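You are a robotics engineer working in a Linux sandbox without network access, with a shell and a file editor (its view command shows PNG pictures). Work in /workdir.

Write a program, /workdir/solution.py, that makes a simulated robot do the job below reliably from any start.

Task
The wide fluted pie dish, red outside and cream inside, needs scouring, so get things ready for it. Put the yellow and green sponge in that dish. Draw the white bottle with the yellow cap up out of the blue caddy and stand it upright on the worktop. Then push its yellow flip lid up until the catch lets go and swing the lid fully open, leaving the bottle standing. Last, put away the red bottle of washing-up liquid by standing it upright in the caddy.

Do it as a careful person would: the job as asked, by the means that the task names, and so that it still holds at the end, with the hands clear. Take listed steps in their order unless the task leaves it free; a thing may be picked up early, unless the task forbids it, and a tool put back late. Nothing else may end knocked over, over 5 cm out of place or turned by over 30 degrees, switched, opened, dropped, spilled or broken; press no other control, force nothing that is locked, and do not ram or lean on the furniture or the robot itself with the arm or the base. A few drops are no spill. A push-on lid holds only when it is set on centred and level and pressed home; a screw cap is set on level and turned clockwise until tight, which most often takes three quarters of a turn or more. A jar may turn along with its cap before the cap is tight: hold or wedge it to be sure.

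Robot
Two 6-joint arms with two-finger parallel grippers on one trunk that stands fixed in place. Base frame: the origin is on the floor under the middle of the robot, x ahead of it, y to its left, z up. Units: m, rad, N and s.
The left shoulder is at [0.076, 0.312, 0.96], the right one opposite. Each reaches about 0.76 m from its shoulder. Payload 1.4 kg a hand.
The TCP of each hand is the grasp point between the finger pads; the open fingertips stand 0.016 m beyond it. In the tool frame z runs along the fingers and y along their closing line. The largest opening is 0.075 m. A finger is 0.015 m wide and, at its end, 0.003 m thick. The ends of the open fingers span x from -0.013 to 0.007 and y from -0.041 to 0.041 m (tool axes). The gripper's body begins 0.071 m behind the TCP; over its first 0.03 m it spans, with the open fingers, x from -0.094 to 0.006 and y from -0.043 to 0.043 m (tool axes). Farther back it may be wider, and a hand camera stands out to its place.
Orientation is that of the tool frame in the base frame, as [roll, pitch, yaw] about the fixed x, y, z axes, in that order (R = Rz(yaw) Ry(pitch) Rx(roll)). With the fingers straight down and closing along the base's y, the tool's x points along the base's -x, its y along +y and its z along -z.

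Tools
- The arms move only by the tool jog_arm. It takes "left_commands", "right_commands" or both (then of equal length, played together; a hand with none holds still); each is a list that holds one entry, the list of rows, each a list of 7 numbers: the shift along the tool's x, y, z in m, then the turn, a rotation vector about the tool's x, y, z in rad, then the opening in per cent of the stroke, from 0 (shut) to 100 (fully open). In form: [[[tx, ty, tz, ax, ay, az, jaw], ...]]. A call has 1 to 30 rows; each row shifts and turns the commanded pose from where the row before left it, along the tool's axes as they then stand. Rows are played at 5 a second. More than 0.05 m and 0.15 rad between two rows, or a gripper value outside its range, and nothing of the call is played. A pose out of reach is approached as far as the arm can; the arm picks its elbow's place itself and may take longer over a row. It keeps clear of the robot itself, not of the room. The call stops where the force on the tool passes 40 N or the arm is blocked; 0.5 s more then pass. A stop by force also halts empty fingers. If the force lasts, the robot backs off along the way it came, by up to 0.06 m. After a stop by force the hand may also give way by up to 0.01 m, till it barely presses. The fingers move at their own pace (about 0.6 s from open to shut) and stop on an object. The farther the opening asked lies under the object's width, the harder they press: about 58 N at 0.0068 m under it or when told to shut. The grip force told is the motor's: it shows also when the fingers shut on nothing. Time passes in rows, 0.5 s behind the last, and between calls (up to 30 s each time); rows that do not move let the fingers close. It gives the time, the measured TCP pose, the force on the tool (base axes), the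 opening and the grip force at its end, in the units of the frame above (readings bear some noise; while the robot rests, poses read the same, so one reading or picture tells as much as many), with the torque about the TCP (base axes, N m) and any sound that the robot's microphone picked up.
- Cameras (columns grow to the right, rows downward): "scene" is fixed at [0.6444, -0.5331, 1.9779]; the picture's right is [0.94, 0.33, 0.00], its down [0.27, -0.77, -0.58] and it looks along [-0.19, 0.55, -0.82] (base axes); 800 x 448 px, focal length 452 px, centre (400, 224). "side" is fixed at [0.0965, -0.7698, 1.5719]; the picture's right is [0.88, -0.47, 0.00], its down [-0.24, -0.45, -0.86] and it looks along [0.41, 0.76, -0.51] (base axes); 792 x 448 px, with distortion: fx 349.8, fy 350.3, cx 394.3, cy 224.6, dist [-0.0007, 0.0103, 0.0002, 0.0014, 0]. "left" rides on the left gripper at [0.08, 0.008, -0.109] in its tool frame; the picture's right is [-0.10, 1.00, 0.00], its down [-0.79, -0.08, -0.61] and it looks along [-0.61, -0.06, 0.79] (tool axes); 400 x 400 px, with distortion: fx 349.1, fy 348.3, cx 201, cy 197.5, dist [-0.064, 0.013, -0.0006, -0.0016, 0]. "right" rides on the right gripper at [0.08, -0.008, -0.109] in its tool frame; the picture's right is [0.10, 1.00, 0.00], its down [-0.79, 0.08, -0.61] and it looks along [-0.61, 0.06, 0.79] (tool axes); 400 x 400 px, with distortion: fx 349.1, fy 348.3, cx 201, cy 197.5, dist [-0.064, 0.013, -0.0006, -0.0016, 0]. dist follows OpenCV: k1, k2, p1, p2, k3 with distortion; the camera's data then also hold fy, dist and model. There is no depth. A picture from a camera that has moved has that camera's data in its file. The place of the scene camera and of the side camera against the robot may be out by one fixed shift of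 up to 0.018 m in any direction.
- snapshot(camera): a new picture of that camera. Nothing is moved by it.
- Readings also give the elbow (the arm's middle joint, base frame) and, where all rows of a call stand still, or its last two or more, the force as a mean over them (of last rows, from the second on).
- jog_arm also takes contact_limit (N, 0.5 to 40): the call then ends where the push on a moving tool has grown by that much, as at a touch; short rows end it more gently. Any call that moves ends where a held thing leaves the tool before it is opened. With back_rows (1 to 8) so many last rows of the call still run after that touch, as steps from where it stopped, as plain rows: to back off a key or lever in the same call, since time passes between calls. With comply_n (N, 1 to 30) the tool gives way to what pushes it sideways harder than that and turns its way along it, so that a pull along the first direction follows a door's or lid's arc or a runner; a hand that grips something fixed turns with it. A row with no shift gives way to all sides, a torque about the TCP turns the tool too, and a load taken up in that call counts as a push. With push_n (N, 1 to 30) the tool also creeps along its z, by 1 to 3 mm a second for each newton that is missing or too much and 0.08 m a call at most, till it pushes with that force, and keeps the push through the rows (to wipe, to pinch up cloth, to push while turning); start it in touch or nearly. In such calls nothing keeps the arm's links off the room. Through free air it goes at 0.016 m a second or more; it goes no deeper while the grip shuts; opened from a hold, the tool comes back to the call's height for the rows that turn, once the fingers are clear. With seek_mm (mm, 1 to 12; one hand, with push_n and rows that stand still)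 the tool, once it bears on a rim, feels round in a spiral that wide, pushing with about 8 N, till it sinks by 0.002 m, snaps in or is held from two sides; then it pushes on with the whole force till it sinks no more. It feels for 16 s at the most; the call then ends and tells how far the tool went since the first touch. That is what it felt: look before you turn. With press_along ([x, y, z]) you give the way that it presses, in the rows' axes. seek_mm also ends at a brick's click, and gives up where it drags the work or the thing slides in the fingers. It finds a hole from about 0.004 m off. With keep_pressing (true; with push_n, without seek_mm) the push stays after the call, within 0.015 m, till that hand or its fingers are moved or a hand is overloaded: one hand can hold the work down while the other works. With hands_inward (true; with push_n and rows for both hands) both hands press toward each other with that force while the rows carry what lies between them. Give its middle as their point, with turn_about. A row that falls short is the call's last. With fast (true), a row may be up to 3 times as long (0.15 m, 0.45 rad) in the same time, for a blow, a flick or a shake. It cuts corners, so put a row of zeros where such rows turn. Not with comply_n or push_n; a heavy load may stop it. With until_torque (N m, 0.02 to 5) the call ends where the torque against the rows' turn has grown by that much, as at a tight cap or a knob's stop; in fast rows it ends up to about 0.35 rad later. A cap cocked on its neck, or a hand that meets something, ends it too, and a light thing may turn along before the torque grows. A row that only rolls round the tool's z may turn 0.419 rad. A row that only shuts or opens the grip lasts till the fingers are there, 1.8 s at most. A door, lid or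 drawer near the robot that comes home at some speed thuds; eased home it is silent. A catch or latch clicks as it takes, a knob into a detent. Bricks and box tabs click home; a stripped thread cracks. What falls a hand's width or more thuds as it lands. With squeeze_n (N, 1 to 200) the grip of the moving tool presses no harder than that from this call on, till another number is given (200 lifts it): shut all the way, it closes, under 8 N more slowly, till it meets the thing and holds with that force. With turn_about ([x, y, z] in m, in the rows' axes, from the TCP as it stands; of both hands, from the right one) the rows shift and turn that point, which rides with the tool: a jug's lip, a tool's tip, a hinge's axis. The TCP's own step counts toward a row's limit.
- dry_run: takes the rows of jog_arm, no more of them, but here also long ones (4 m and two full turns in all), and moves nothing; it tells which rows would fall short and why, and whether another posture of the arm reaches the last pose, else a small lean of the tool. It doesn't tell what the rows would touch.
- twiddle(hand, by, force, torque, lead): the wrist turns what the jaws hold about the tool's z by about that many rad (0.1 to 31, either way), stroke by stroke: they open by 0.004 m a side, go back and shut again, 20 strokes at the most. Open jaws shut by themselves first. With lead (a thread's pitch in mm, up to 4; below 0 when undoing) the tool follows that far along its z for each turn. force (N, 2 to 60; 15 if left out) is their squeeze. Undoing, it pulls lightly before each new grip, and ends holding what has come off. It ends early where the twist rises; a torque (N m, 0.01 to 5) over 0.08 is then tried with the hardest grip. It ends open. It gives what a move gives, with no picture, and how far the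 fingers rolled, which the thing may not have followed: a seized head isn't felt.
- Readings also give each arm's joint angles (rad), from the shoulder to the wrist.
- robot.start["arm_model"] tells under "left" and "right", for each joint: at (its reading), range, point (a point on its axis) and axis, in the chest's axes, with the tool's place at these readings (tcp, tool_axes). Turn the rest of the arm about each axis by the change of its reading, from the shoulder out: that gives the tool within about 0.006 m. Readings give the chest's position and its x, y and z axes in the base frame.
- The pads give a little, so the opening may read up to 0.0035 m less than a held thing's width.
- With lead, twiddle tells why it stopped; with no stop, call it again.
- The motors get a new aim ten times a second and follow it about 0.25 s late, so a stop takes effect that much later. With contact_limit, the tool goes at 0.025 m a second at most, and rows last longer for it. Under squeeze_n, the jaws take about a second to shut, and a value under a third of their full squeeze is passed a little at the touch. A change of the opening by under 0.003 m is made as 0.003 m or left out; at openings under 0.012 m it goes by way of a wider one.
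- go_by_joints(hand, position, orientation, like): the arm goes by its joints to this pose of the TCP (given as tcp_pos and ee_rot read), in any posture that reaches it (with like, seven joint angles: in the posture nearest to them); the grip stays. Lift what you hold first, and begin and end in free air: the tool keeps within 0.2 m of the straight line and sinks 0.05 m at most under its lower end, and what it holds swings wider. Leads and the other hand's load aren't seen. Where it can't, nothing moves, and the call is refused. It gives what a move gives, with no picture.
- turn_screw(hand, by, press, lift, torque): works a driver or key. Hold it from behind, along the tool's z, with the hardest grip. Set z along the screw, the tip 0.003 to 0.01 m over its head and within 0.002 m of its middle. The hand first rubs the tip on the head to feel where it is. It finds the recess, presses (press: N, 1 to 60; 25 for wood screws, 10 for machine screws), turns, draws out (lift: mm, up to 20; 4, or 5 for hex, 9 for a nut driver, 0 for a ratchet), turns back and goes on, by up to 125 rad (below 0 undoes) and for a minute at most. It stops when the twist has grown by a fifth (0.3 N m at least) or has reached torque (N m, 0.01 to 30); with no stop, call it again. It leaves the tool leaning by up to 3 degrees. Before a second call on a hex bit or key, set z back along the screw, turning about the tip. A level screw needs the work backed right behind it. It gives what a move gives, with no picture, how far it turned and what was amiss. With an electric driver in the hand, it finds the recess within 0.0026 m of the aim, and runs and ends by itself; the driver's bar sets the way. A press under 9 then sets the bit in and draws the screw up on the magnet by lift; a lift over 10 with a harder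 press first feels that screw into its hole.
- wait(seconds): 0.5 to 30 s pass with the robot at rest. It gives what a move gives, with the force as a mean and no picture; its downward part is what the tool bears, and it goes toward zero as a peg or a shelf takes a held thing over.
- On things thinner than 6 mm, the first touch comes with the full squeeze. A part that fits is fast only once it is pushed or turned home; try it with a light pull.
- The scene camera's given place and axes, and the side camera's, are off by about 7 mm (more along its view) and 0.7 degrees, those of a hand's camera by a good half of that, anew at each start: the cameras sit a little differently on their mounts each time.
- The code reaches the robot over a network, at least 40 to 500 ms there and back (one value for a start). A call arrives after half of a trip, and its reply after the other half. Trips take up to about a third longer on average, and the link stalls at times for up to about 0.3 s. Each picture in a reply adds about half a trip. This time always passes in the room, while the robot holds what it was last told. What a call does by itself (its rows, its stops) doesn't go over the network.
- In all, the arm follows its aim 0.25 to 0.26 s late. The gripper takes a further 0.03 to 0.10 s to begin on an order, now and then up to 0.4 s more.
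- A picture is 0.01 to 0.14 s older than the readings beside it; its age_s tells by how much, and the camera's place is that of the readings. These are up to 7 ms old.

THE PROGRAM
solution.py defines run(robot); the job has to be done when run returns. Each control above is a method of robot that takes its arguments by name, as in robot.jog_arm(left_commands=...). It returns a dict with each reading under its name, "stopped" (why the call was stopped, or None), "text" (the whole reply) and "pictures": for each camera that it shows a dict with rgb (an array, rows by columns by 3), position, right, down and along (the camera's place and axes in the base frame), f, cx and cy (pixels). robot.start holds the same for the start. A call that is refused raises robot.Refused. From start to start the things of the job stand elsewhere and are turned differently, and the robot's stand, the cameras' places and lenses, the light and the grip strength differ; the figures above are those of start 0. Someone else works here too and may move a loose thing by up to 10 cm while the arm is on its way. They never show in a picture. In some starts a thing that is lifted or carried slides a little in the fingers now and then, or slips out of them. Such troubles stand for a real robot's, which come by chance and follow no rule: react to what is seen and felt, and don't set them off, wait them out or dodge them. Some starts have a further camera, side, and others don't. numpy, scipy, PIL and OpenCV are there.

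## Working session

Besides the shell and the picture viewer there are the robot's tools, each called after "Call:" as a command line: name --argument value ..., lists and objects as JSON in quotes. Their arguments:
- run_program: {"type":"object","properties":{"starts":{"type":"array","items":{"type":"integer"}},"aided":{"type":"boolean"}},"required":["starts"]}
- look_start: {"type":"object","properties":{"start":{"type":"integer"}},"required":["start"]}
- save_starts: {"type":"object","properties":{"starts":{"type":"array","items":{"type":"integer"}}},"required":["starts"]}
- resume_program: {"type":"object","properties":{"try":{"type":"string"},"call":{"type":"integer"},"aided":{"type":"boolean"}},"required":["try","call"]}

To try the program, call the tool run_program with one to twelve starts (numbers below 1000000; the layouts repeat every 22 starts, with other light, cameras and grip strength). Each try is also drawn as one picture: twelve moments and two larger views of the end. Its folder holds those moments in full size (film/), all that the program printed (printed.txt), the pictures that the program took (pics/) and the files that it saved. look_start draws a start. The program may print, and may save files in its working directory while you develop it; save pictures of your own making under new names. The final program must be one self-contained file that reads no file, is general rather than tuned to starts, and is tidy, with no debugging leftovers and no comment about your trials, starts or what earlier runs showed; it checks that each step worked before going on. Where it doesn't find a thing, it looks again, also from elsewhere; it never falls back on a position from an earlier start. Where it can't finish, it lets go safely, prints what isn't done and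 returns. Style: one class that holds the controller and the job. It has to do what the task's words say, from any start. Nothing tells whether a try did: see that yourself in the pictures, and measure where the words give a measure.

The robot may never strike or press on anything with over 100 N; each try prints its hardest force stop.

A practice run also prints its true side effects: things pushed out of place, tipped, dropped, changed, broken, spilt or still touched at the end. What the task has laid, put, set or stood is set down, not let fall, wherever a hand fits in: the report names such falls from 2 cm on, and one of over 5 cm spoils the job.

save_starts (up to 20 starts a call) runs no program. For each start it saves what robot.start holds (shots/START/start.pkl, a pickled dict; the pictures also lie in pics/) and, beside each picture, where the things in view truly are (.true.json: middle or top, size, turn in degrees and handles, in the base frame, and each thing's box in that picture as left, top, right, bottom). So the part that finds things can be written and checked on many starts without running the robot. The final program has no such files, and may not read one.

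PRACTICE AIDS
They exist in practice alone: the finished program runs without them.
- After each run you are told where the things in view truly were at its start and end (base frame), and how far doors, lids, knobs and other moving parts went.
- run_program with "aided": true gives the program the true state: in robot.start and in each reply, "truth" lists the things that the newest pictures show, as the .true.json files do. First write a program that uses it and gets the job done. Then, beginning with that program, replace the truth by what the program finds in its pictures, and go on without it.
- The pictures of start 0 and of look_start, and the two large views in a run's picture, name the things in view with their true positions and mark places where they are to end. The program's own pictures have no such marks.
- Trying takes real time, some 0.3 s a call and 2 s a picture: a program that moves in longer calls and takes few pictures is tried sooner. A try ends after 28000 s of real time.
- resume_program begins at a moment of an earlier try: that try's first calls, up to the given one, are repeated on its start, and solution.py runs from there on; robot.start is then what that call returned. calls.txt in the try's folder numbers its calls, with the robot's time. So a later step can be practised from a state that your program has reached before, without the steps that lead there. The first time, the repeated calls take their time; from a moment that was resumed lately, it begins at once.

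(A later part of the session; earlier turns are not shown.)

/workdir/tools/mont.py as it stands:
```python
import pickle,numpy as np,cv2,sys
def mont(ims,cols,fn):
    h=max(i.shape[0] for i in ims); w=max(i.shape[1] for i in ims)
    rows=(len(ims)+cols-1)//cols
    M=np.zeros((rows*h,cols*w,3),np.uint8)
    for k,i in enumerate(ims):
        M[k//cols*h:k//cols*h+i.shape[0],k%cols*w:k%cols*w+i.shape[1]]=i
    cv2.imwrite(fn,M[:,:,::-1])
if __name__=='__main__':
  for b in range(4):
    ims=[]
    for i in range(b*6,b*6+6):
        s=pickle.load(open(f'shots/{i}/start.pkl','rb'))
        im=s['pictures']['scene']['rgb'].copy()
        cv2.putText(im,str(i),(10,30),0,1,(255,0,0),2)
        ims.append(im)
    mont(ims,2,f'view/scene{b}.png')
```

```bash
cd /workdir && grep -n "Trouble" -B6 -A3 runs/048_start64/log.txt | cut -c1-220 | head -70; cat tools/slips.py; cat dev.py
```

```text
18-Next: put the sponge in the dish
19-[12] STALE ['sponge'] (72,-57)
20-  plan (('sponge', 'left', 'dish'),) [-0.021  0.917 -0.014  0.019 -0.005 -0.01   0.353  0.05  -0.421] margin 10 cost 2.61
21-[13] 94.4 L pick_up>close_in>travel>swing p=(425,7,1019) hp=-30,53 e=(-0,3,-2) 0.4d aim=(3,-4,-1) w=0.0 gap=74.9
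22-[14] survey 88 unsure [] w(0.496,0.238,0.927,-90)(21,-12) r(0.448,-0.222,0.923,-150)(18,-17) c(0.552,0.335,0.923,-89)(18,-5) d(0.732,-0.009,0.923,-90)(23,-6) s(0.444,0.004,0.923,-47)(17,-13)
23-      TRUE d(0.709,-0.003,0.923,84) c(0.534,0.340,0.923,-90) w(0.475,0.250,0.927,-90) r(0.430,-0.205,0.923,-150) s(0.427,0.017,0.923,131) tilts [] lid -0.0
24:Trouble: something has been moved
25-[16] 98.0 R jaws (0.075,) gap=74.9 force=0.1 e=(-0,-0,-0)
26-[18] 100.1 L jaws (0.075,) gap=74.9 force=0.0 e=(0,1,0)
27-[19] 102.3 L recover>let_go>draw_back>line p=(376,32,1092) hp=-30,53 e=(-2,-2,2) 0.3d aim=(-1,2,7) w=0.0 gap=74.9
--
51-[36] 160.9 L set_down>lower>line p=(689,9,964) hp=-25,27 e=(1,-1,12) 1.2d aim=(1,1,-15) w=0.0 gap=47.9
52-[37] 162.3 L set_down>lower>line p=(690,11,968) hp=-24,28 e=(2,1,4) 0.7d aim=(0,2,-8) w=0.0 gap=47.9
53-[38] 163.8 L jaws (0.075,) gap=74.9 force=0.1 e=(1,1,4)
54-[39] 165.5 L set_down>let_go>leave_sponge>swing p=(688,11,1000) hp=-25,26 e=(0,-1,-3) 0.4d aim=(-1,1,13) w=0.0 gap=74.9
55-[40] 167.5 L set_down>let_go>leave_sponge>line p=(632,37,999) hp=-24,28 e=(-1,0,-2) 0.2d aim=(-1,1,9) w=0.0 gap=74.9
56-[41] sight L sponge (0.708,0.004,0.939,-21) reach 0.012 lean [2.  1.7] sup 0.02  offset (-16,9,-0) vs true (5,4,9) 1
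57:Trouble: the left camera does not show the sponge where it should be
58-[42] 170.8 L set_down>let_go>leave_sponge>line p=(690,11,970) hp=-25,28 e=(1,-1,2) 0.7d aim=(0,0,-6) w=0.0 gap=74.9
59-[43] 175.2 L jaws (0, 10) gap=28.1 force=6.5 e=(4,-2,5)
60-[44] 176.9 L jaws (0.075,) gap=74.9 force=0.0 e=(1,-1,-4)
61-[45] 178.6 L set_down>let_go>leave_sponge>swing p=(689,11,996) hp=-24,26 e=(-0,1,-2) 0.5d aim=(-0,-1,15) w=0.0 gap=74.9
62-[46] 180.6 L set_down>let_go>leave_sponge>line p=(633,37,1002) hp=-24,28 e=(1,1,1) 0.4d aim=(-1,1,8) w=0.0 gap=74.9
63-[47] sight L sponge (0.707,0.000,0.938,-18) reach 0.012 lean [-0.5  3.6] sup 0.11  offset (-16,9,-0) vs true (1,0,8) 4
64:Trouble: the left camera does not show the sponge where it should be
65-[48] 183.8 L set_down>let_go>leave_sponge>line p=(690,10,970) hp=-25,27 e=(1,-1,2) 0.7d aim=(-0,-1,-7) w=0.0 gap=74.9
66-[49] 188.6 L jaws (0, 10) gap=23.8 force=6.3 e=(3,-3,8)
67-[50] 190.3 L jaws (0.075,) gap=74.6 force=0.2 e=(1,-2,2)
68-[51] 191.9 L set_down>let_go>leave_sponge>swing p=(689,9,1006) hp=-25,24 e=(0,-0,2) 0.2d aim=(-1,0,11) w=0.0 gap=74.6
69-[52] 194.2 L set_down>let_go>leave_sponge>line p=(633,37,1001) hp=-24,28 e=(-0,1,-0) 0.3d aim=(-1,1,8) w=0.0 gap=74.6
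70-[53] sight L sponge (0.707,0.003,0.938,-20) reach 0.012 lean [-0.3  3.9] sup 0.09  offset (-16,9,-0) vs true (-1,4,8) 1
71:Trouble: the left camera does not show the sponge where it should be
72-[54] 202.2 L set_down>let_go>park>travel>swing p=(278,300,1186) hp=0,28 e=(-2,-0,6) 1.8d aim=(-0,1,-3) w=0.0 gap=74.6
73-[55] survey 12 unsure [] w(0.496,0.238,0.927,-90)(21,-12) r(0.448,-0.222,0.923,-150)(18,-17) c(0.552,0.335,0.923,-89)(18,-5) d(0.732,-0.009,0.923,-90)(23,-6) s(0.730,-0.015,0.931,-23)(22,-14)
74-      TRUE d(0.709,-0.003,0.923,84) c(0.534,0.340,0.923,-90) w(0.475,0.250,0.927,-90) r(0.430,-0.205,0.923,-150) s(0.708,-0.001,0.930,159) tilts [] lid -0.0
75-Next: stand the white bottle on the worktop
76-[55] STALE ['caddy', 'white bottle'] (-19,-37)
77-  plan (('white bottle', 'left', 'worktop'),) [-0.42   0.258  0.     0.     0.44  -0.036  0.     0.     0.087] margin 17 cost 0.94
78-[56] 209.8 L pick_up>close_in>travel>swing p=(377,247,1141) hp=-24,16 e=(1,-1,-6) 1.4d aim=(2,1,-1) w=0.0 gap=74.6
79-[57] survey 43 unsure [] w(0.493,0.241,0.927,-90)(18,-9) r(0.448,-0.222,0.923,-150)(18,-17) c(0.551,0.335,0.923,-90)(17,-5) d(0.732,-0.009,0.923,-90)(23,-6) s(0.730,-0.015,0.931,-23)(22,-14)
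80-      TRUE d(0.709,-0.003,0.923,84) c(0.534,0.340,0.923,-90) w(0.475,0.250,0.927,-90) r(0.430,-0.205,0.923,-150) s(0.708,-0.001,0.930,159) tilts [] lid -0.0
81:Trouble: something has been moved
82-[59] 213.5 R jaws (0.075,) gap=74.9 force=0.0 e=(0,0,-0)
83-[61] 215.6 L jaws (0.075,) gap=74.6 force=0.0 e=(0,-0,0)
84-[62] 217.9 L recover>let_go>draw_back>line p=(297,283,1169) hp=-24,16 e=(-2,1,3) 0.8d aim=(-2,-1,3) w=0.0 gap=74.6
--
160-[129] sight L red bottle (0.429,-0.197,0.930,-164) reach 0.025 lean [-0.5  2.7] sup 0.41  offset (-46,42,7) vs true (-1,8,7) -14
161-[130] 367.7 L pick_up>close_in>line p=(429,-198,1129) hp=-54,-2 e=(-1,1,3) 0.2d aim=(1,-3,-3) w=0.0 gap=74.9
162-[131] 369.4 L jaws (0, 200) gap=30.0 force=58.0 e=(-0,-0,3)
163-[132] 370.3 L pick_up>line p=(430,-200,1146) hp=-54,-2 e=(-0,-1,-5) 0.3d aim=(-7,7,82) w=5.0 gap=30.0
164-  !!stopped 133 stopped (left hand): the held thing left the tool; the commanded pose is now the measured one
165-[134] 372.4 L pick_up>line p=(424,-193,1228) hp=-54,-10 e=(0,0,0) 0.2d aim=(-0,-0,-0) w=4.4 gap=0.0
166:Trouble: the left arm stopped: stopped (left hand): the held thing left the tool; the commanded pose is now the measured one
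167-[136] 374.5 R jaws (0.075,) gap=74.9 force=0.0 e=(0,0,0)
168-[138] 377.0 L jaws (0.075,) gap=74.9 force=0.0 e=(-0,-0,0)
169-[139] 379.5 L recover>let_go>draw_back>line p=(375,-119,1212) hp=-54,-10 e=(2,2,-1) 0.4d aim=(-2,3,3) w=0.0 gap=74.9
--
181-[147] 400.6 L pick_up>close_in>line p=(391,-172,1133) hp=-39,9 e=(-1,0,1) 0.1d aim=(2,-1,-3) w=0.0 gap=74.9
182-[148] sight L red bottle (0.427,-0.199,0.929,-141) reach 0.025 lean [-3.6  2.9] sup 0.63  offset (-16,21,6) vs true (2,4,6) 10
183-[149] 404.2 L pick_up>close_in>line p=(426,-200,1126) hp=-39,9 e=(-2,-0,1) 0.3d aim=(3,-1,-4) w=0.0 gap=74.9
184-[150] 405.9 L jaws (0, 200) gap=30.0 force=57.5 e=(-1,0,1)
185-  !!stopped 151 stopped (left hand): the held thing left the tool; the commanded pose is now the measured one
186-[152] 408.3 L pick_up>line p=(429,-202,1189) hp=-39,3 e=(-0,-0,0) 0.1d aim=(0,0,0) w=5.0 gap=0.0
187:Trouble: the left arm stopped: stopped (left hand): the held thing left the tool; the commanded pose is now the measured one
188-[154] 410.4 R jaws (0.075,) gap=74.9 force=0.0 e=(0,-0,0)
189-[156] 412.9 L jaws (0.075,) gap=74.9 force=0.1 e=(-0,-0,0)
190-[157] 415.2 L recover>let_go>draw_back>line p=(357,-146,1191) hp=-39,3 e=(-2,-1,-2) 0.2d aim=(-2,2,5) w=0.0 gap=74.9
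import pickle,glob,os,numpy as np
for d in sorted(glob.glob('/workdir/runs/0*')):
    if not os.path.exists(d+'/log.pkl'): continue
    L=pickle.load(open(d+'/log.pkl','rb')); T={}; prev=None
    if not L or len(L[0])!=2: continue
    for i,(n,r) in enumerate(L):
        t=r.get('truth'); t=(t['things'] if isinstance(t,dict) else t) or []
        old=dict(T)
        for x in t: T[x['name']]=x
        if r.get('stopped') and 'left the tool' in r['stopped']:
            h='left' if 'left hand' in r['stopped'] else 'right'
            p=np.array(r[h+'_tcp_pos']); nm=min([k for k in T if k in('sponge','cream cleaner','washing-up liquid')],key=lambda k:np.linalg.norm(np.array(old.get(k,T[k])['centre'])[:2]-p[:2]),default=None)
            later=dict(T)
            for _,r2 in L[i+1:i+5]:
                t2=r2.get('truth'); t2=(t2['things'] if isinstance(t2,dict) else t2) or []
                for x in t2: later[x['name']]=x
            pr=[q for _,q in L[:i] if h+'_tcp_pos' in q][-1]
            print(os.path.basename(d),n,h,nm,'tcp',pr[h+'_tcp_pos'],'->',p,*( [old[nm]['centre'],later[nm]['centre'],later[nm].get('tilt')] if nm in old else []))
import sys,os,pickle,time,copy,glob,traceback
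sys.path[:0]=['/workdir','/workdir/tools']
import job
from job import *
from dims import states
np.set_printoptions(precision=4,suppress=True,linewidth=220)
import builtins
LOG=[]
def print(*a): LOG.append(' '.join(map(str,a)))
def say(*a): print(*a); builtins.print(*a)
job.print=say
KEY=dict(white='white bottle',red='red bottle')
LIMIT=10
def mm(v): return '('+','.join(f'{x*1e3:.0f}' for x in v)+')'
def st(s): return f'({s[0]:.3f},{s[1]:.3f},{s[2]:.3f},{np.degrees(s[3]):.0f})'
class Spy:
    def __init__(s,r): s.r=r; s.start=r.start; s.Refused=r.Refused; s.n=0; s.truth={}; s.T={}; s.log=[]; s.busy=lambda:(); s.note(r.start)
    def note(s,rep):
        t=rep.get('truth')
        if t:
            for x in (t['things'] if isinstance(t,dict) else t):
                o=s.truth.get(x['name'])
                if o and 'centre' in x and x['name'] in('pie dish','carry caddy','sponge','cream cleaner','washing-up liquid') and np.linalg.norm(np.subtract(x['centre'],o['centre']))>0.008 and x['name'] not in s.busy(): say(f'  [{s.n}] MOVED',x['name'],mm(np.subtract(x['centre'],o['centre'])),x.get('tilt'))
                s.truth[x['name']]=x
            s.T={KEY.get(k,k):v for k,v in states(list(s.truth.values())).items()}
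        if rep.get('stopped'): say('  !!stopped',s.n,rep['stopped'])
        for k in rep:
            if any(w in k for w in('reach','sound','hear','short','clear')): print('  !!',s.n,k,rep[k])
        s.log.append((s.n,{k:v for k,v in rep.items() if k!='pictures'}))
        return rep
    def __getattr__(s,n):
        def f(**k):
            rep=getattr(s.r,n)(**k); s.n+=1; return s.note(rep)
        return f
class Dev(Job):
    def __init__(s,robot,resume=None):
        super().__init__(Spy(robot)); s.saved={}; s.resumed=bool(resume); s.robot.busy=lambda:[{'red bottle':'washing-up liquid','white bottle':'cream cleaner'}.get(n,n) for n in s.unsure]
        if resume:
            run,k=resume; old=pickle.load(open(glob.glob(f'/workdir/runs/{run}*')[0]+'/states.pkl','rb'))[k]
            rd=old.pop('reading')|s.reading; arms=old.pop('arms')
            for h in arms: s.arms[h].__dict__.update(arms[h].__dict__)
            s.__dict__.update(old); s.reading=rd; s.robot.n=k; s.resumed=True
            if 'shown' not in old: s.shown={n:(v.copy(),0) for n,v in s.things.items() if n not in s.unsure}
            if s.usual_offset is None and old.get('registered'): s.usual_offset=s.arms['right'].offset*[1,1,0]
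    def keep(s):
        d={k:v for k,v in s.__dict__.items() if k not in('robot','saved')}; d['reading']=d['reading']|{'pictures':{}}
        s.saved[s.robot.n]=copy.deepcopy(d)
    def where(s):
        return '>'.join(f.name for f in traceback.extract_stack() if f.filename.endswith('job.py') and f.name not in('run','<lambda>','play','bring','attempt','act','work','<genexpr>'))
    def recover(s,*a):
        s.troubles=getattr(s,'troubles',0)+1
        if s.troubles>LIMIT: raise SystemExit('too many troubles')
        super().recover(*a)
    def attempt(s,action,*args):
        def act():
            try: action(*args)
            except Exception as e:
                if not isinstance(e,(RuntimeError,s.robot.Refused)): say('BUG',traceback.format_exc())
                raise
        return super().attempt(act)
    def get_ready(s):
        if not s.resumed: super().get_ready()
    def calibrate(s,h,p):
        r=super().calibrate(h,p); print('  calib',h,r,mm(s.arms[h].mount)); return r
    def play(s,h,*a,**k):
        try: super().play(h,*a,**k)
        finally:
            A=s.arms[h]; P=s.pose(h); G=s.target(h); z=P[:3,2]
            print(f"[{s.robot.n}] {s.reading['time']:.1f} {h[0].upper()} {s.where()} p={mm(P[:3,3])} hp={np.degrees(np.arctan2(z[1],z[0])):.0f},{np.degrees(np.arcsin(-z[2])):.0f} e={mm((P-G)[:3,3])} {np.degrees(np.linalg.norm(turn_between(P,G))):.1f}d aim={mm((A.aim-P)[:3,3])} w={A.model[12]:.1f} gap={s.gap(h)*1e3:.1f}")
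            s.keep()
    def jaws(s,h,*a):
        super().jaws(h,*a); print(f"[{s.robot.n}] {s.reading['time']:.1f} {h[0].upper()} jaws {a} gap={s.gap(h)*1e3:.1f} force={s.reading[h+'_grasp_force']} e={mm(s.miss(h))}"); s.keep()
    def look_for(s,n):
        say(f'[{s.robot.n}] look_for',n); super().look_for(n); print(f'[{s.robot.n}] found',st(s.things[n]),s.tilts[n],'true',st(s.robot.T.get(n,np.zeros(4)))); s.keep()
    def survey(s,*a,**k):
        r=super().survey(*a,**k); T=s.robot.T
        print(f'[{s.robot.n}] survey {r*1e3:.0f}','unsure',sorted(s.unsure),*[f"{n[0]}{st(v)}"+(f'/{s.tilts[n]}' if s.tilts[n] else '')+(mm((v-T[n])[:2]) if n in T else '') for n,v in s.things.items()])
        if T: print('      TRUE',*[f"{n[0]}{st(v)}" for n,v in T.items()],'tilts',[(n[:5],x.get('tilt')) for n,x in s.robot.truth.items() if x.get('tilt')],'lid',s.robot.truth.get('cream cleaner flip lid',{}).get('now'))
        s.keep(); return r
    def sight(s,h,n,*reach):
        old=job.locate; got=[]
        def loc(*a): r=old(*a); got.append(r); return r
        job.locate=loc
        try: return super().sight(h,n,*reach)
        finally:
            job.locate=old; T=s.robot.T; s.keep()
            if got: print(f'[{s.robot.n}] sight',h[0].upper(),n,st(got[0][0]),f'reach {reach[0]} lean {np.degrees(got[0][0][4:]).round(1)} sup {got[0][1]:.2f}',(f"lid {np.degrees(s.lid):.0f}/{s.robot.truth.get('cream cleaner flip lid',{}).get('now')}" if n[0]=='w' and s.lid_pushes else ''),'offset',mm(s.arms[h].offset),('vs true '+mm((got[0][0]-T[n])[:3])+f' {np.degrees(wrap(got[0][0][3]-T[n][3],np.pi)):.0f}') if n in T else '')
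    def follow(s,h,v):
        r=super().follow(h,v)
        if s.arms[h].holds=='red bottle': print(f'  follow off {r*1e3:.0f} offset',mm(s.arms[h].offset))
        return r
    def plan(s,*legs):
        p=super().plan(*legs)
        if any(a.holds for a in s.arms.values()): print('  replan',legs,p.choice.round(3),f'margin {p.margin*1e3:.0f} cost {p.cost:.2f}')
        return p
    def choose(s,rate,b):
        p=super().choose(rate,b)
        if len(b) in(3,5): print('  choice',p.choice.round(3),f'margin {p.margin*1e3:.0f}')
        return p
    def best_plan(s,*a):
        p=super().best_plan(*a); print('  plan',p.legs,p.choice.round(3),f'margin {p.margin*1e3:.0f} cost {p.cost:.2f}'); return p
def go(robot,resume=None,cls=Dev):
    j=cls(robot,resume)
    try: j.run()
    except SystemExit as e: say(e)
    finally: open('log.txt','w').write('\n'.join(LOG)); LOG.clear(); pickle.dump(j.saved,open('states.pkl','wb')); pickle.dump(j.robot.log,open('log.pkl','wb'))
class Nudge(Dev):
    """Emulates a thing having been moved: the program's belief is made stale just before it plans."""
    def stale(s,names):
        rng=s.__dict__.setdefault('nr',np.random.default_rng(int(abs(s.pose('left')[0,3])*1e5)+int(abs(s.things['dish'][1])*1e4)))
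        R={'sponge':0.055,'red bottle':0.04,'white bottle':0.04,'dish':0.125}
        for _ in range(200):
            d=np.r_[level(rng.uniform(0,7))*rng.uniform(0.04,0.1),rng.uniform(-0.4,0.4)*(names[0] in('sponge','red bottle')),0,0]; p=s.things[names[0]]+d
            rest=s.blocks('left',{n:v for n,v in s.things.items() if n not in names})
            pts=np.vstack([placed(s.things[n]+d+s.shift('left'),around(b,0.0)*[1,1,0]+0.01*UP) for n in names for b in s.thing(n).blocks[:1]])
            if pts[:,0].min()>EDGE+0.02 and pts[:,0].max()<0.85 and room(pts,0.0,solid(rest))>0.01: break
        else: return
        for n in names:
            s.things[n]=s.things[n]+d
            if n in s.shown: s.shown[n]=(s.shown[n][0]+d,s.shown[n][1])
        say(f'[{s.robot.n}] STALE',names,mm(d[:2]))
    def once(s,key,p):
        done=s.__dict__.setdefault('nudged',set())
        if key in done: return False
        done.add(key); return s.random.random()<p
    def best_plan(s,name,*a):
        if s.once(name,0.7): s.stale(['caddy',name] if s.site_of(name)=='caddy' else [name])
        return super().best_plan(name,*a)
    def open_lid(s):
        if s.once('lid',0.5): s.stale(['white bottle'])
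        return super().open_lid()
    def plan(s,*legs):
        name,hand,site=legs[0]
        if s.arms[hand].holds and site!='worktop' and s.once(site,0.7): s.stale([site])
        return super().plan(*legs)
```

```bash
cd /workdir && ls runs/048_start64/pics | head -40 | tr '\n' ' '; cat tools/pics.py; python3 tools/slips.py
```

```text
000_left.json 000_left.png 000_right.json 000_right.png 000_scene.json 000_scene.png 000_side.json 000_side.png 006_scene.json 006_scene.png 009_right.json 009_right.png 011_scene.json 011_scene.png 014_right.json 014_right.png 019_scene.json 019_scene.png 027_scene.json 027_scene.png 030_scene.json 030_scene.png 031_left.json 031_left.png 033_left.json 033_left.png 039_scene.json 039_scene.png 041_scene.json 041_scene.png 050_left.json 050_left.png 057_left.json 057_left.png 064_left.json 064_left.png 067_scene.json 067_scene.png 069_scene.json 069_scene.png import sys,glob,cv2,numpy as np
sys.path.insert(0,'tools')
from mont import mont
run=sys.argv[1]; pat=sys.argv[2].split(','); cols=int(sys.argv[3]); sc=float(sys.argv[4]) if len(sys.argv)>4 else 1
lo,hi=(map(int,sys.argv[5].split('-')) if len(sys.argv)>5 else (1,9999))
fs=sorted(f for p in pat for f in glob.glob(f'runs/{run}*/pics/*_{p}.png'))
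ims=[]
for f in fs:
    n=int(f.split('/')[-1].split('_')[0])
    if not lo<=n<=hi: continue
    im=cv2.resize(cv2.imread(f)[:,:,::-1],None,fx=sc,fy=sc,interpolation=cv2.INTER_CUBIC if sc>1 else cv2.INTER_AREA).copy()
    cv2.putText(im,f.split('/')[-1][:-4],(5,18),0,0.55,(255,0,255),2); ims.append(im)
mont(ims,cols,'view/p.png'); print(len(ims))
021_start14 19 right washing-up liquid tcp [0.4037, -0.2874, 1.1332] -> [ 0.4072 -0.2888  1.1941] [0.395, -0.286, 1.054] [0.399, -0.291, 1.035] 0
021_start14 72 left cream cleaner tcp [0.5437, 0.095, 1.1285] -> [0.5372 0.0971 1.2279] [0.542, 0.095, 1.03] [0.537, 0.104, 1.03] 0
021_start14 136 left washing-up liquid tcp [0.5575, -0.1116, 1.1473] -> [ 0.5545 -0.1081  1.234 ] [0.554, -0.108, 1.053] [0.464, -0.218, 0.948] 90
022_start6 44 left cream cleaner tcp [0.5484, 0.1042, 1.1131] -> [0.5551 0.103  1.1947] [0.541, 0.103, 1.03] [0.531, 0.109, 1.03] 0
033_start14 59 left cream cleaner tcp [0.5433, 0.0978, 1.1263] -> [0.5458 0.099  1.21  ] [0.543, 0.096, 1.03] [0.547, 0.098, 1.03] 0
033_start18 57 left cream cleaner tcp [0.5444, 0.2029, 1.161] -> [0.5491 0.2023 1.1955] [0.543, 0.204, 1.031] [0.542, 0.204, 1.03] 0
033_start18 73 left cream cleaner tcp [0.5455, 0.2029, 1.1243] -> [0.5486 0.2008 1.1975] [0.542, 0.204, 1.03] [0.535, 0.204, 1.03] 0
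033_start18 89 left cream cleaner tcp [0.5364, 0.2032, 1.1214] -> [0.5433 0.2018 1.1926] [0.535, 0.204, 1.03] [0.538, 0.204, 1.03] 0
035_start28 38 left cream cleaner tcp [0.551, 0.105, 1.11] -> [0.5507 0.1054 1.2   ] [0.542, 0.103, 1.03] [0.542, 0.103, 1.03] 0
035_start28 57 left cream cleaner tcp [0.5465, 0.1051, 1.128] -> [0.5523 0.1036 1.2639] [0.536, 0.106, 1.044] [0.539, 0.108, 1.03] 0
035_start29 128 right washing-up liquid tcp [0.553, -0.2581, 1.1404] -> [ 0.5605 -0.2587  1.1671] [0.546, -0.261, 1.044] [0.549, -0.261, 1.035] 0
035_start30 38 right washing-up liquid tcp [0.4363, -0.2233, 1.1196] -> [ 0.4394 -0.222   1.1728] [0.426, -0.23, 1.036] [0.418, -0.228, 1.035] 0
035_start30 57 right washing-up liquid tcp [0.4376, -0.2166, 1.1236] -> [ 0.4427 -0.217   1.185 ] [0.418, -0.227, 1.036] [0.41, -0.229, 1.035] 0
038_start41 21 right washing-up liquid tcp [0.4763, -0.1763, 1.1805] -> [ 0.4743 -0.1765  1.1937] [0.467, -0.179, 1.036] [0.468, -0.176, 1.035] 0
047_start63 20 right washing-up liquid tcp [0.4728, -0.1767, 1.1263] -> [ 0.471  -0.177   1.1943] [0.467, -0.177, 1.036] [0.463, -0.178, 1.035] 0
048_start64 133 left washing-up liquid tcp [0.4298, -0.1995, 1.1463] -> [ 0.4241 -0.1929  1.2281] [0.429, -0.206, 1.049] [0.425, -0.203, 1.035] 0
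048_start64 151 left washing-up liquid tcp [0.427, -0.1997, 1.126] -> [ 0.4294 -0.2017  1.1891] [0.424, -0.204, 1.036] [0.429, -0.196, 1.035] 0
048_start65 162 right washing-up liquid tcp [0.5856, -0.0973, 1.1522] -> [ 0.5936 -0.1221  1.267 ] [0.575, -0.103, 1.076] [0.709, -0.163, 0.948] 90
```

```bash
cd /workdir && cat src/a_geom.py src/c_vision.py
```

```text
"""Gets things ready for scouring the pie dish.

The sponge goes into the dish, the white bottle comes out of the caddy and has its flip lid opened, and the red bottle
goes into the caddy. Things are found by fitting their silhouettes to the pictures: roughly with the scene camera,
then closely with the camera of the hand that is to take them. Units are m, rad and N.
"""
from functools import lru_cache
from types import SimpleNamespace

import cv2
import numpy as np
from scipy.spatial.transform import Rotation

UP = np.array([0.0, 0.0, 1.0])
DEG = np.pi / 180
TOP = 0.923             # height of the worktop
EDGE = 0.36             # x of the worktop's front edge


# ---------------------------------------------------------------- geometry

def unit(vector):
    return vector / np.linalg.norm(vector, axis=-1, keepdims=True)


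def turn(vector):
    """Rotation matrix (or a stack of them) of a rotation vector."""
    return Rotation.from_rotvec(vector).as_matrix()


def turn_between(a, b):
    """Rotation vector, in a's own axes, that leads from pose a to pose b."""
    return Rotation.from_matrix(a[:3, :3].T @ b[:3, :3]).as_rotvec()


def level(heading):
    """Horizontal unit vector with this heading."""
    return np.stack([np.cos(heading), np.sin(heading), np.zeros_like(heading)], -1)


def wrap(angle, period=2 * np.pi):
    return (angle + period / 2) % period - period / 2


def mesh(*axes):
    """Every combination of the given values, one to a row."""
    return np.stack(np.meshgrid(*axes, indexing='ij'), -1).reshape(-1, len(axes))


def frame(position, axes):
    """Pose (or stack of poses) as a 4 x 4 matrix."""
    position = np.asarray(position, float)
    pose = np.zeros(np.broadcast_shapes(position.shape[:-1], axes.shape[:-2]) + (4, 4))
    pose[..., :3, :3], pose[..., :3, 3], pose[..., 3, 3] = axes, position, 1
    return pose


def frame_of(state):
    """Pose of a thing from its state: [x, y, z of its foot, yaw, lean about x, lean about y]."""
    return frame(state[..., :3], turn(state[..., [4, 5, 3]] * [1, 1, 0]) @ turn(state[..., 3:4] * UP))


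def state_of(pose):
    """State of a thing that stands upright at this pose."""
    yaw = np.arctan2(pose[..., 1, :1], pose[..., 0, :1])
    return np.concatenate([pose[..., :3, 3], yaw, 0 * yaw, 0 * yaw], -1)


def carried(pose, points):
    """Points given in a pose's frame, in the base frame."""
    return points @ np.swapaxes(pose[..., :3, :3], -1, -2) + pose[..., None, :3, 3]


def placed(state, points):
    return carried(frame_of(state), points)


def shifted(pose, shift):
    return frame(pose[..., :3, 3] + shift, pose[..., :3, :3])


def distance(a, b):
    """How far two states or points lie apart on the worktop."""
    return np.linalg.norm(a[..., :2] - b[..., :2], axis=-1)


def straight(start, end, count):
    """Evenly spaced poses on the way from one pose to another, without the first."""
    part = np.arange(1, count + 1)[:, None] / count
    return frame(start[:3, 3] + part * (end - start)[:3, 3], start[:3, :3] @ turn(part * turn_between(start, end)))


def best(entries):
    """The entry that begins with the highest score."""
    return max(entries, key=lambda entry: entry[0])


def minimise(cost, bounds, random, rounds=10, size=150):
    """Parameters within the bounds that make the cost least, by differential evolution."""
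    low, high = np.array(bounds, float).T
    trials = np.vstack([(low + high) / 2, random.uniform(low, high, (5 * size, len(low)))])
    costs = cost(trials)
    for done in range(rounds):
        keep = np.argsort(costs)[:20]
        base, plus, minus = trials[keep][random.integers(20, size=(3, size))]
        noise = random.normal(size=base.shape) * (high - low) * 0.06 * (1 - done / rounds)
        new = np.clip(base + (0.6 * (plus - minus) + noise) * (random.random(base.shape) < 0.7), low, high)
        trials, costs = np.vstack([trials[keep], new]), np.r_[costs[keep], cost(new)]
    return trials[costs.argmin()], costs.min()


# ---------------------------------------------------------------- pictures

def make_view(picture):
    """A picture with its camera. axes holds the camera's right, down and along as rows; error is how far off it may
    show a known thing; glint is the width in pixels up to which a gap in a colour is taken for a highlight."""
    rgb = cv2.GaussianBlur(np.asarray(picture['rgb'], np.float32), (0, 0), 0.7)
    pixels = rgb[::4, ::4].reshape(-1, 3) + 1
    grey = pixels[(pixels.min(1) > 0.65 * pixels.max(1)) & (pixels.max(1) < 245)]
    rgb /= np.median(np.vstack([grey / grey.mean(1, keepdims=True), np.ones((100, 3))]), 0)
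    return SimpleNamespace(
        rgb=rgb, clear=np.ones(rgb.shape[:2], np.float32), colours={}, error=0.003, glint=1,
        position=np.array(picture['position'], float),
        axes=Rotation.from_matrix([picture['right'], picture['down'], picture['along']]).as_matrix(),
        focal=np.array([picture['f'], picture.get('fy', picture['f'])]),
        centre=np.array([picture['cx'], picture['cy']]), dist=np.array(picture.get('dist', np.zeros(5)), float))


def project(view, points):
    local = (points - view.position) @ view.axes.T
    xy = np.clip(local[..., :2] / np.maximum(local[..., 2:], 0.005), -2.5, 2.5)
    x, y = xy[..., 0], xy[..., 1]
    r2 = x * x + y * y
    k1, k2, p1, p2, k3 = view.dist
    gain = 1 + r2 * (k1 + r2 * (k2 + r2 * k3))
    bent = np.stack([x * gain + 2 * p1 * x * y + p2 * (r2 + 2 * x * x),
                     y * gain + 2 * p2 * x * y + p1 * (r2 + 2 * y * y)], -1)
    return bent * view.focal + view.centre


def paint(view, image, points, value):
    """Fill the part of an image that a convex body covers."""
    cv2.fillConvexPoly(image, cv2.convexHull(np.round(project(view, points)).astype(np.int32)), value)


def hide(view, points):
    """Mark the part of the picture behind a convex body as telling nothing."""
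    paint(view, view.clear, points, 0)


def sample(image, pixels):
    """Image values at fractional pixels; zero outside the picture."""
    flat = pixels.reshape(-1, 2).astype(np.float32)
    count = len(flat)
    flat = np.pad(flat, ((0, 1024 - count % 1024), (0, 0)))
    values = cv2.remap(image, flat.reshape(-1, 1024, 2), None, cv2.INTER_LINEAR, borderValue=0)
    return values.ravel()[:count].reshape(pixels.shape[:-1])


def colour(view, name):
    """How strongly each pixel shows the colour, and whether it counts as that colour."""
    if name not in view.colours:
        r, g, b = np.moveaxis(view.rgb, 2, 0)
        if name == 'foam':
            strength = np.minimum(r, g)
            member = (colour(view, 'yellow')[1] > 0) | (strength > 185)
        elif name == 'blue':
            strength = b - r
            member = (strength > 0.33 * b + 6) & (b - g > 0.17 * b + 2)
        elif name == 'red':
            strength = r - np.maximum(g, b)
            member = strength > 0.45 * r + 8
        elif name == 'yellow':
            strength = np.minimum(r, g) - b
            member = (strength > 0.26 * r + 8) & (g > 0.66 * r)
        elif name == 'green':
            strength = np.minimum(g - (r + b) / 2, g - r)
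            member = (g - (r + b) / 2 > 0.05 * g + 3) & (g - r > 0.03 * g + 1) & (r < 185)
        elif name == 'pale':
            strength = view.rgb.min(2)
            member = (strength > 100) & (strength > 0.6 * view.rgb.max(2))
        else:
            strength = -60 * np.log(g + 10)
            member = g < 0.8 * cv2.dilate(g, np.ones((15, 15), np.uint8))
        images = strength, member.astype(np.float32)
        if name in ('yellow', 'red', 'blue'):
            kernel = cv2.getStructuringElement(cv2.MORPH_ELLIPSE, (view.glint, view.glint))
            images = [cv2.morphologyEx(image, cv2.MORPH_CLOSE, kernel) for image in images]
        view.colours[name] = images
    return view.colours[name]


def outline(view, shape, state, count=90):
    """Points on a shape's silhouette (in its own frame), their outward normals in the picture and their colours."""
    pose = frame_of(state)
    pixels = [project(view, carried(pose, points)) for _, points in shape]
    hulls = [cv2.convexHull(p.astype(np.float32), returnPoints=False)[:, 0] for p in pixels]
    sides = [np.roll(p[hull], -1, 0) - p[hull] for p, hull in zip(pixels, hulls)]
    lengths = [np.linalg.norm(side, axis=1) + 1e-9 for side in sides]
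    normals = [np.c_[side[:, 1], -side[:, 0]] / length[:, None] for side, length in zip(sides, lengths)]
    spacing = np.clip(np.linalg.norm([length.sum() for length in lengths]) / count, 1.5, 400 / count)
    depths = [np.linalg.norm(carried(pose, points).mean(0) - view.position) for _, points in shape]
    found = []
    for i, (name, points) in enumerate(shape):
        ends = np.cumsum(lengths[i])
        along = np.arange(0, ends[-1], spacing)
        side = np.searchsorted(ends, along, 'right')
        part = (1 - (ends[side] - along) / lengths[i][side])[:, None]
        spots = points[hulls[i][side]] * (1 - part) + points[np.roll(hulls[i], -1)[side]] * part
        border = project(view, carried(pose, spots))
        keep = np.ones(len(spots), bool)
        for j, (other, _) in enumerate(shape):
            if j != i and not (name in ('green', 'red') and other != name and depths[i] < depths[j]):
                beyond = border + (1 + view.glint / 2 if other == name else 1.5) * normals[i][side]
                gap = ((beyond[:, None] - pixels[j][hulls[j]]) * normals[j]).sum(2).max(1)
                keep &= gap > (0 if other == name or j > i else -3)
        found.append((spots[keep], normals[i][side][keep], np.full(keep.sum(), name, object)))
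    return [np.concatenate(column) for column in zip(*found)]


def shares(names, weights, pale):
    """How much each point of an outline counts: each colour alike, but pale less, as walls and shade mimic it."""
    weights = weights * [(pale if name == 'pale' else 1) / max(weights[names == name].sum(), 10) for name in names]
    return weights / max(weights.sum(), 1e-9)


def search(view, shape, states, shifts, band):
    """Among the states, each moved by each shift, the one that best has the shape's colours just inside its
    silhouette and not just outside; what lies well below its origin counts little. Gives the score and that state."""
    depth = np.linalg.norm(placed(states[len(states) // 2], shape[0][1]).mean(0) - view.position)
    blur = np.clip(0.5 * band * view.focal[0] / depth, 0.5, 10)
    images = {name: cv2.GaussianBlur(colour(view, name)[1] * view.clear, (0, 0), blur) for name, _ in shape}
    found = [(0.0, states[0])]
    for state in states:
        spots, normals, names = outline(view, shape, state, 44)
        points, outward = placed(state, spots), band * normals @ view.axes[:2]
        weights = shares(names, np.exp(-(np.minimum(spots[:, 2], 0) / 0.03) ** 2), 0.25)
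        score = np.zeros(len(shifts))
        for name in set(names):
            mine = names == name
            inside = sample(images[name], project(view, (points - outward)[mine] + shifts[:, None]))
            outside = sample(images[name], project(view, (points + outward)[mine] + shifts[:, None]))
            score += (inside - outside) @ weights[mine]
        found.append((score.max(), state + np.r_[shifts[score.argmax()], 0, 0, 0]))
    return best(found)


def edges(view, name, pixels, normals, reach):
    """How far along each normal the colour ends; NaN where it does not within reach."""
    strength, member = colour(view, name)
    steps = np.arange(-reach - 3, reach + 3.1, 0.5)
    line = pixels[:, None] + steps[:, None] * normals[:, None]
    values, within, clear = sample(strength, line), sample(member, line), sample(view.clear, line)
    fall = np.maximum(values[:, 4:-8] - values[:, 8:-4], 0)
    wanted = (within[:, :-12] + within[:, 2:-10] > 0.8) & (within[:, 12:] < 0.6)
    if name == 'pale':
        values = np.array([sample(channel, line) for channel in cv2.split(view.rgb)])
        fall = np.linalg.norm(values[..., 4:-8] - values[..., 8:-4], axis=0)
        wanted = (fall > 8) & (fall >= np.roll(fall, 1, 1)) & (fall >= np.roll(fall, -1, 1))
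    steps = steps[6:-6]
    merit = fall * wanted * (clear[:, 12:] > 0.9) * np.exp(-0.5 * (steps / reach) ** 2)
    weight = fall ** 2 * (abs(steps - steps[merit.argmax(1)][:, None]) < 1.6) + 1e-9
    return np.where(merit.max(1) > 2, (weight * steps).sum(1) / weight.sum(1), np.nan)


def fit(view, shape, state, prior, spread, reaches=(10, 7, 5, 3, 3, 3)):
    """Pull the shape's silhouette onto its colours' edges. Gives the state, and which share of its first colour's
    edges was found."""
    spread, support = np.maximum(spread, 1e-6), 0.0
    for reach in reaches:
        spots, normals, names = outline(view, shape, state)
        pixels, *moved = project(view, placed(state + 1e-5 * np.eye(7, 6, -1), spots))
        misses = np.full(len(spots), np.nan)
        for name in set(names):
            mine = names == name
            misses[mine] = edges(view, name, pixels[mine], normals[mine], reach)
        seen = sample(view.clear, pixels) > 0.9
        good = seen & np.isfinite(misses)
        rows, misses = ((np.array(moved) - pixels) * normals).sum(2).T[good] / 1e-5, misses[good]
        main = names == shape[0][0]
        support = (abs(misses[main[good]]) < 2).sum() / max((seen & main).sum(), min(0.4 * main.sum(), 20), 1)
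        share, change = 0.25 * good.sum() * shares(names, 1.0 * good, 0.8)[good], np.zeros(6)
        for scale in (0.7 * reach, 0.45 * reach, 0.3 * reach):
            weight = share / (1 + ((misses - rows @ change) / scale) ** 2) ** 2
            change = np.linalg.solve(rows.T @ (rows * weight[:, None]) + np.diag(spread ** -2),
                                     rows.T @ (weight * misses) + (prior - state) / spread ** 2)
        state = state + change
    return state, support


def contrast(view, shape, state):
    """How well the picture's edges, of whatever colour, run along the shape's silhouette."""
    spots, normals, _ = outline(view, shape, state)
    pixels = project(view, placed(state, spots))
    steps = [sample(plane, pixels + 2 * normals) - sample(plane, pixels - 2 * normals) for plane in cv2.split(view.rgb)]
    seen = sample(view.clear, pixels)
    return np.sqrt(np.linalg.norm(steps, axis=0)) @ seen / max(seen.sum(), 1)


def places(thing, guess, reach, heights):
    """States and shifts that together cover the worktop within reach of a guess."""
    cells = int(np.ceil(reach / 0.13))
    middles, steps = np.linspace(-reach, reach, 2 * cells + 1)[1::2], np.arange(-reach, reach, 0.007 * cells) / cells
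    states = guess + mesh(middles, middles, [0], np.radians(thing.yaws), [0], [0])
    on_worktop = abs(states[:, 0] - EDGE - 0.27) < 0.27 + reach / cells
    return states[on_worktop] if on_worktop.any() else states, mesh(steps, steps, heights)


def find(view, thing, guess, reach):
    """State of a thing that the scene camera shows within reach of a guess, or None."""
    score, state = search(view, thing.shape, *places(thing, guess, reach, [0]), thing.band)
    spread = [0.02, 0.02, 0, 0.3 if len(thing.yaws) > 1 else 0, 0, 0]
    state, support = fit(view, thing.shape, state, state, spread, (10, 10, 8) if thing.name == 'caddy' else (4, 3, 3))
    if support < 0.35 or score * support < 0.09:
        return None
    plain = in_sight(view, thing.shape, state) > 0.5 and coverage(view, thing.shape, state) > 0
    return state if plain or distance(state, guess) < 0.03 else None


def find_by_hand(view, thing, guess, reach):
    """The same for a hand's camera, whose place and aim are less sure, and which tells little of far things."""
    lift = np.r_[thing.height * UP, 0, 0, 0]
    states, shifts = places(thing, guess + lift, reach, np.linspace(-view.error, view.error, 5))
    _, state = search(view, raised(thing.shape, thing.height), states, shifts, 0.007)
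    state, quality = locate(view, [thing.shape], thing.height, state - lift, [0], 0.05)
    plain = distance(state, view.position) < 0.6 and in_sight(view, thing.shape, state) > 0.35
    return np.r_[state[:4], 0, 0] if plain and quality > 0.3 else None


def area(view, state, points):
    """Mask of the pixels that a convex piece of a shape covers."""
    mask = np.zeros(view.clear.shape, np.uint8)
    paint(view, mask, placed(state, points), 1)
    return mask


def coverage(view, shape, state):
    """How many pixels of a shape show its colours, less those that show no thing's colour at all."""
    bare = 1 - np.max([colour(view, name)[1] for name in ('red', 'blue', 'yellow', 'green', 'pale')], 0)
    votes = np.zeros_like(bare)
    for name, points in sorted(shape, key=lambda one: -np.linalg.norm(placed(state, one[1]).mean(0) - view.position)):
        votes = np.where(area(view, state, points), colour(view, name)[1] - bare, votes)
    return (votes * view.clear).sum()


def is_gone(view, shape, state):
    """Whether the picture mostly lacks the colour of a shape's first piece where that should show."""
    name, points = shape[0]
    return ((colour(view, name)[1] - 0.4) * area(view, state, points) * view.clear).sum() < 0


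def in_sight(view, shape, state):
    """The share of a shape's silhouette that nothing is known to hide."""
    seen = sample(view.clear, project(view, placed(state, outline(view, shape, state)[0])))
    return seen.sum() / max(len(seen), 1)


def has_moved(view, thing, before, now):
    """Whether the picture speaks for a new state rather than the old one, even if that is partly hidden."""
    if distance(before, now) < 2.2 * thing.band:
        return False
    old, new = (search(view, thing.shape, state[None], np.zeros((1, 3)), thing.band)[0] for state in (before, now))
    return (new > old + 0.4 * (1 - in_sight(view, thing.shape, before)) ** 2
            and contrast(view, thing.shape, now) > contrast(view, thing.shape, before))


def raised(shape, height):
    """The shape with its origin moved up to this height."""
    return [(name, points - height * UP) for name, points in shape]


def locate(view, shapes, height, guess, yaws, reach):
    """State of a thing that a hand's camera sees close by, within reach of a guess and in any of these shapes, and
    how well it fits. The hand's readings are some degrees off, so the thing seems to lean; the state is that of an
    upright thing with the same point at the given height, followed by that lean."""
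    shapes = [raised(shape, height) for shape in shapes]
    guess = guess + np.r_[height * UP, 0, 0, 0]
    ray = unit(guess[:3] - view.position)
    view.glint = 1 + 2 * round(0.005 * view.focal[0] / np.linalg.norm(guess[:3] - view.position))
    across = unit(np.cross(ray, view.axes[0]))
    steps = np.arange(-reach, reach + 1e-6, 0.004)
    layers = [mesh(steps, steps, [depth]) @ np.array([across, np.cross(ray, across), ray])
              for depth in np.linspace(-0.8, 0.8, 5) * reach]
    states = guess + np.outer(np.radians(yaws), np.eye(6)[3])
    _, state, shape = best((*search(view, shape, states, np.vstack(layers), 0.005), shape) for shape in shapes)
    prior, spread = np.r_[guess[:3], state[3:]], [reach / 2] * 3 + [0.3 if len(yaws) > 1 else 0.1, 0.06, 0.06]
    starts = [search(view, shape, prior[None], layer, 0.005) for layer in layers]
    fits = [(score, fit(view, shape, start, prior, spread)[0]) for score, start in starts]
    _, state, score = best((score * contrast(view, shape, state), state, score) for score, state in fits)
    leans = np.outer(np.arange(-9, 9.1, 0.5) * DEG, np.r_[0, 0, 0, 0, unit(ray[:2])])
    state = max(np.r_[state[:4], 0, 0] + leans, key=lambda state: contrast(view, shape, state))
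    state, support = fit(view, shape, state, prior, spread, (4, 3, 3))
    return np.r_[state[:3] - height * UP, guess[3] + wrap(state[3] - guess[3], np.pi), state[4:]], score * support


def lid_angle(view, state):
    """How far the flip lid is open on the white bottle, for the state that locate has given."""
    height, steps = THINGS['white bottle'].height, np.arange(-0.006, 0.0061, 0.002)
    states, shifts = state[None] + np.r_[height * UP, 0, 0, 0], mesh(steps, steps, steps)
    scores = [search(view, raised(white_bottle(angle)[:2], height), states, shifts, 0.002)[0] for angle in LID_ANGLES]
    return LID_ANGLES[np.argmax(scores)]
```

```bash
cd /workdir && python3 tools/pics.py 048_start64 left 3 1.2 31-64
```

```text
5
```

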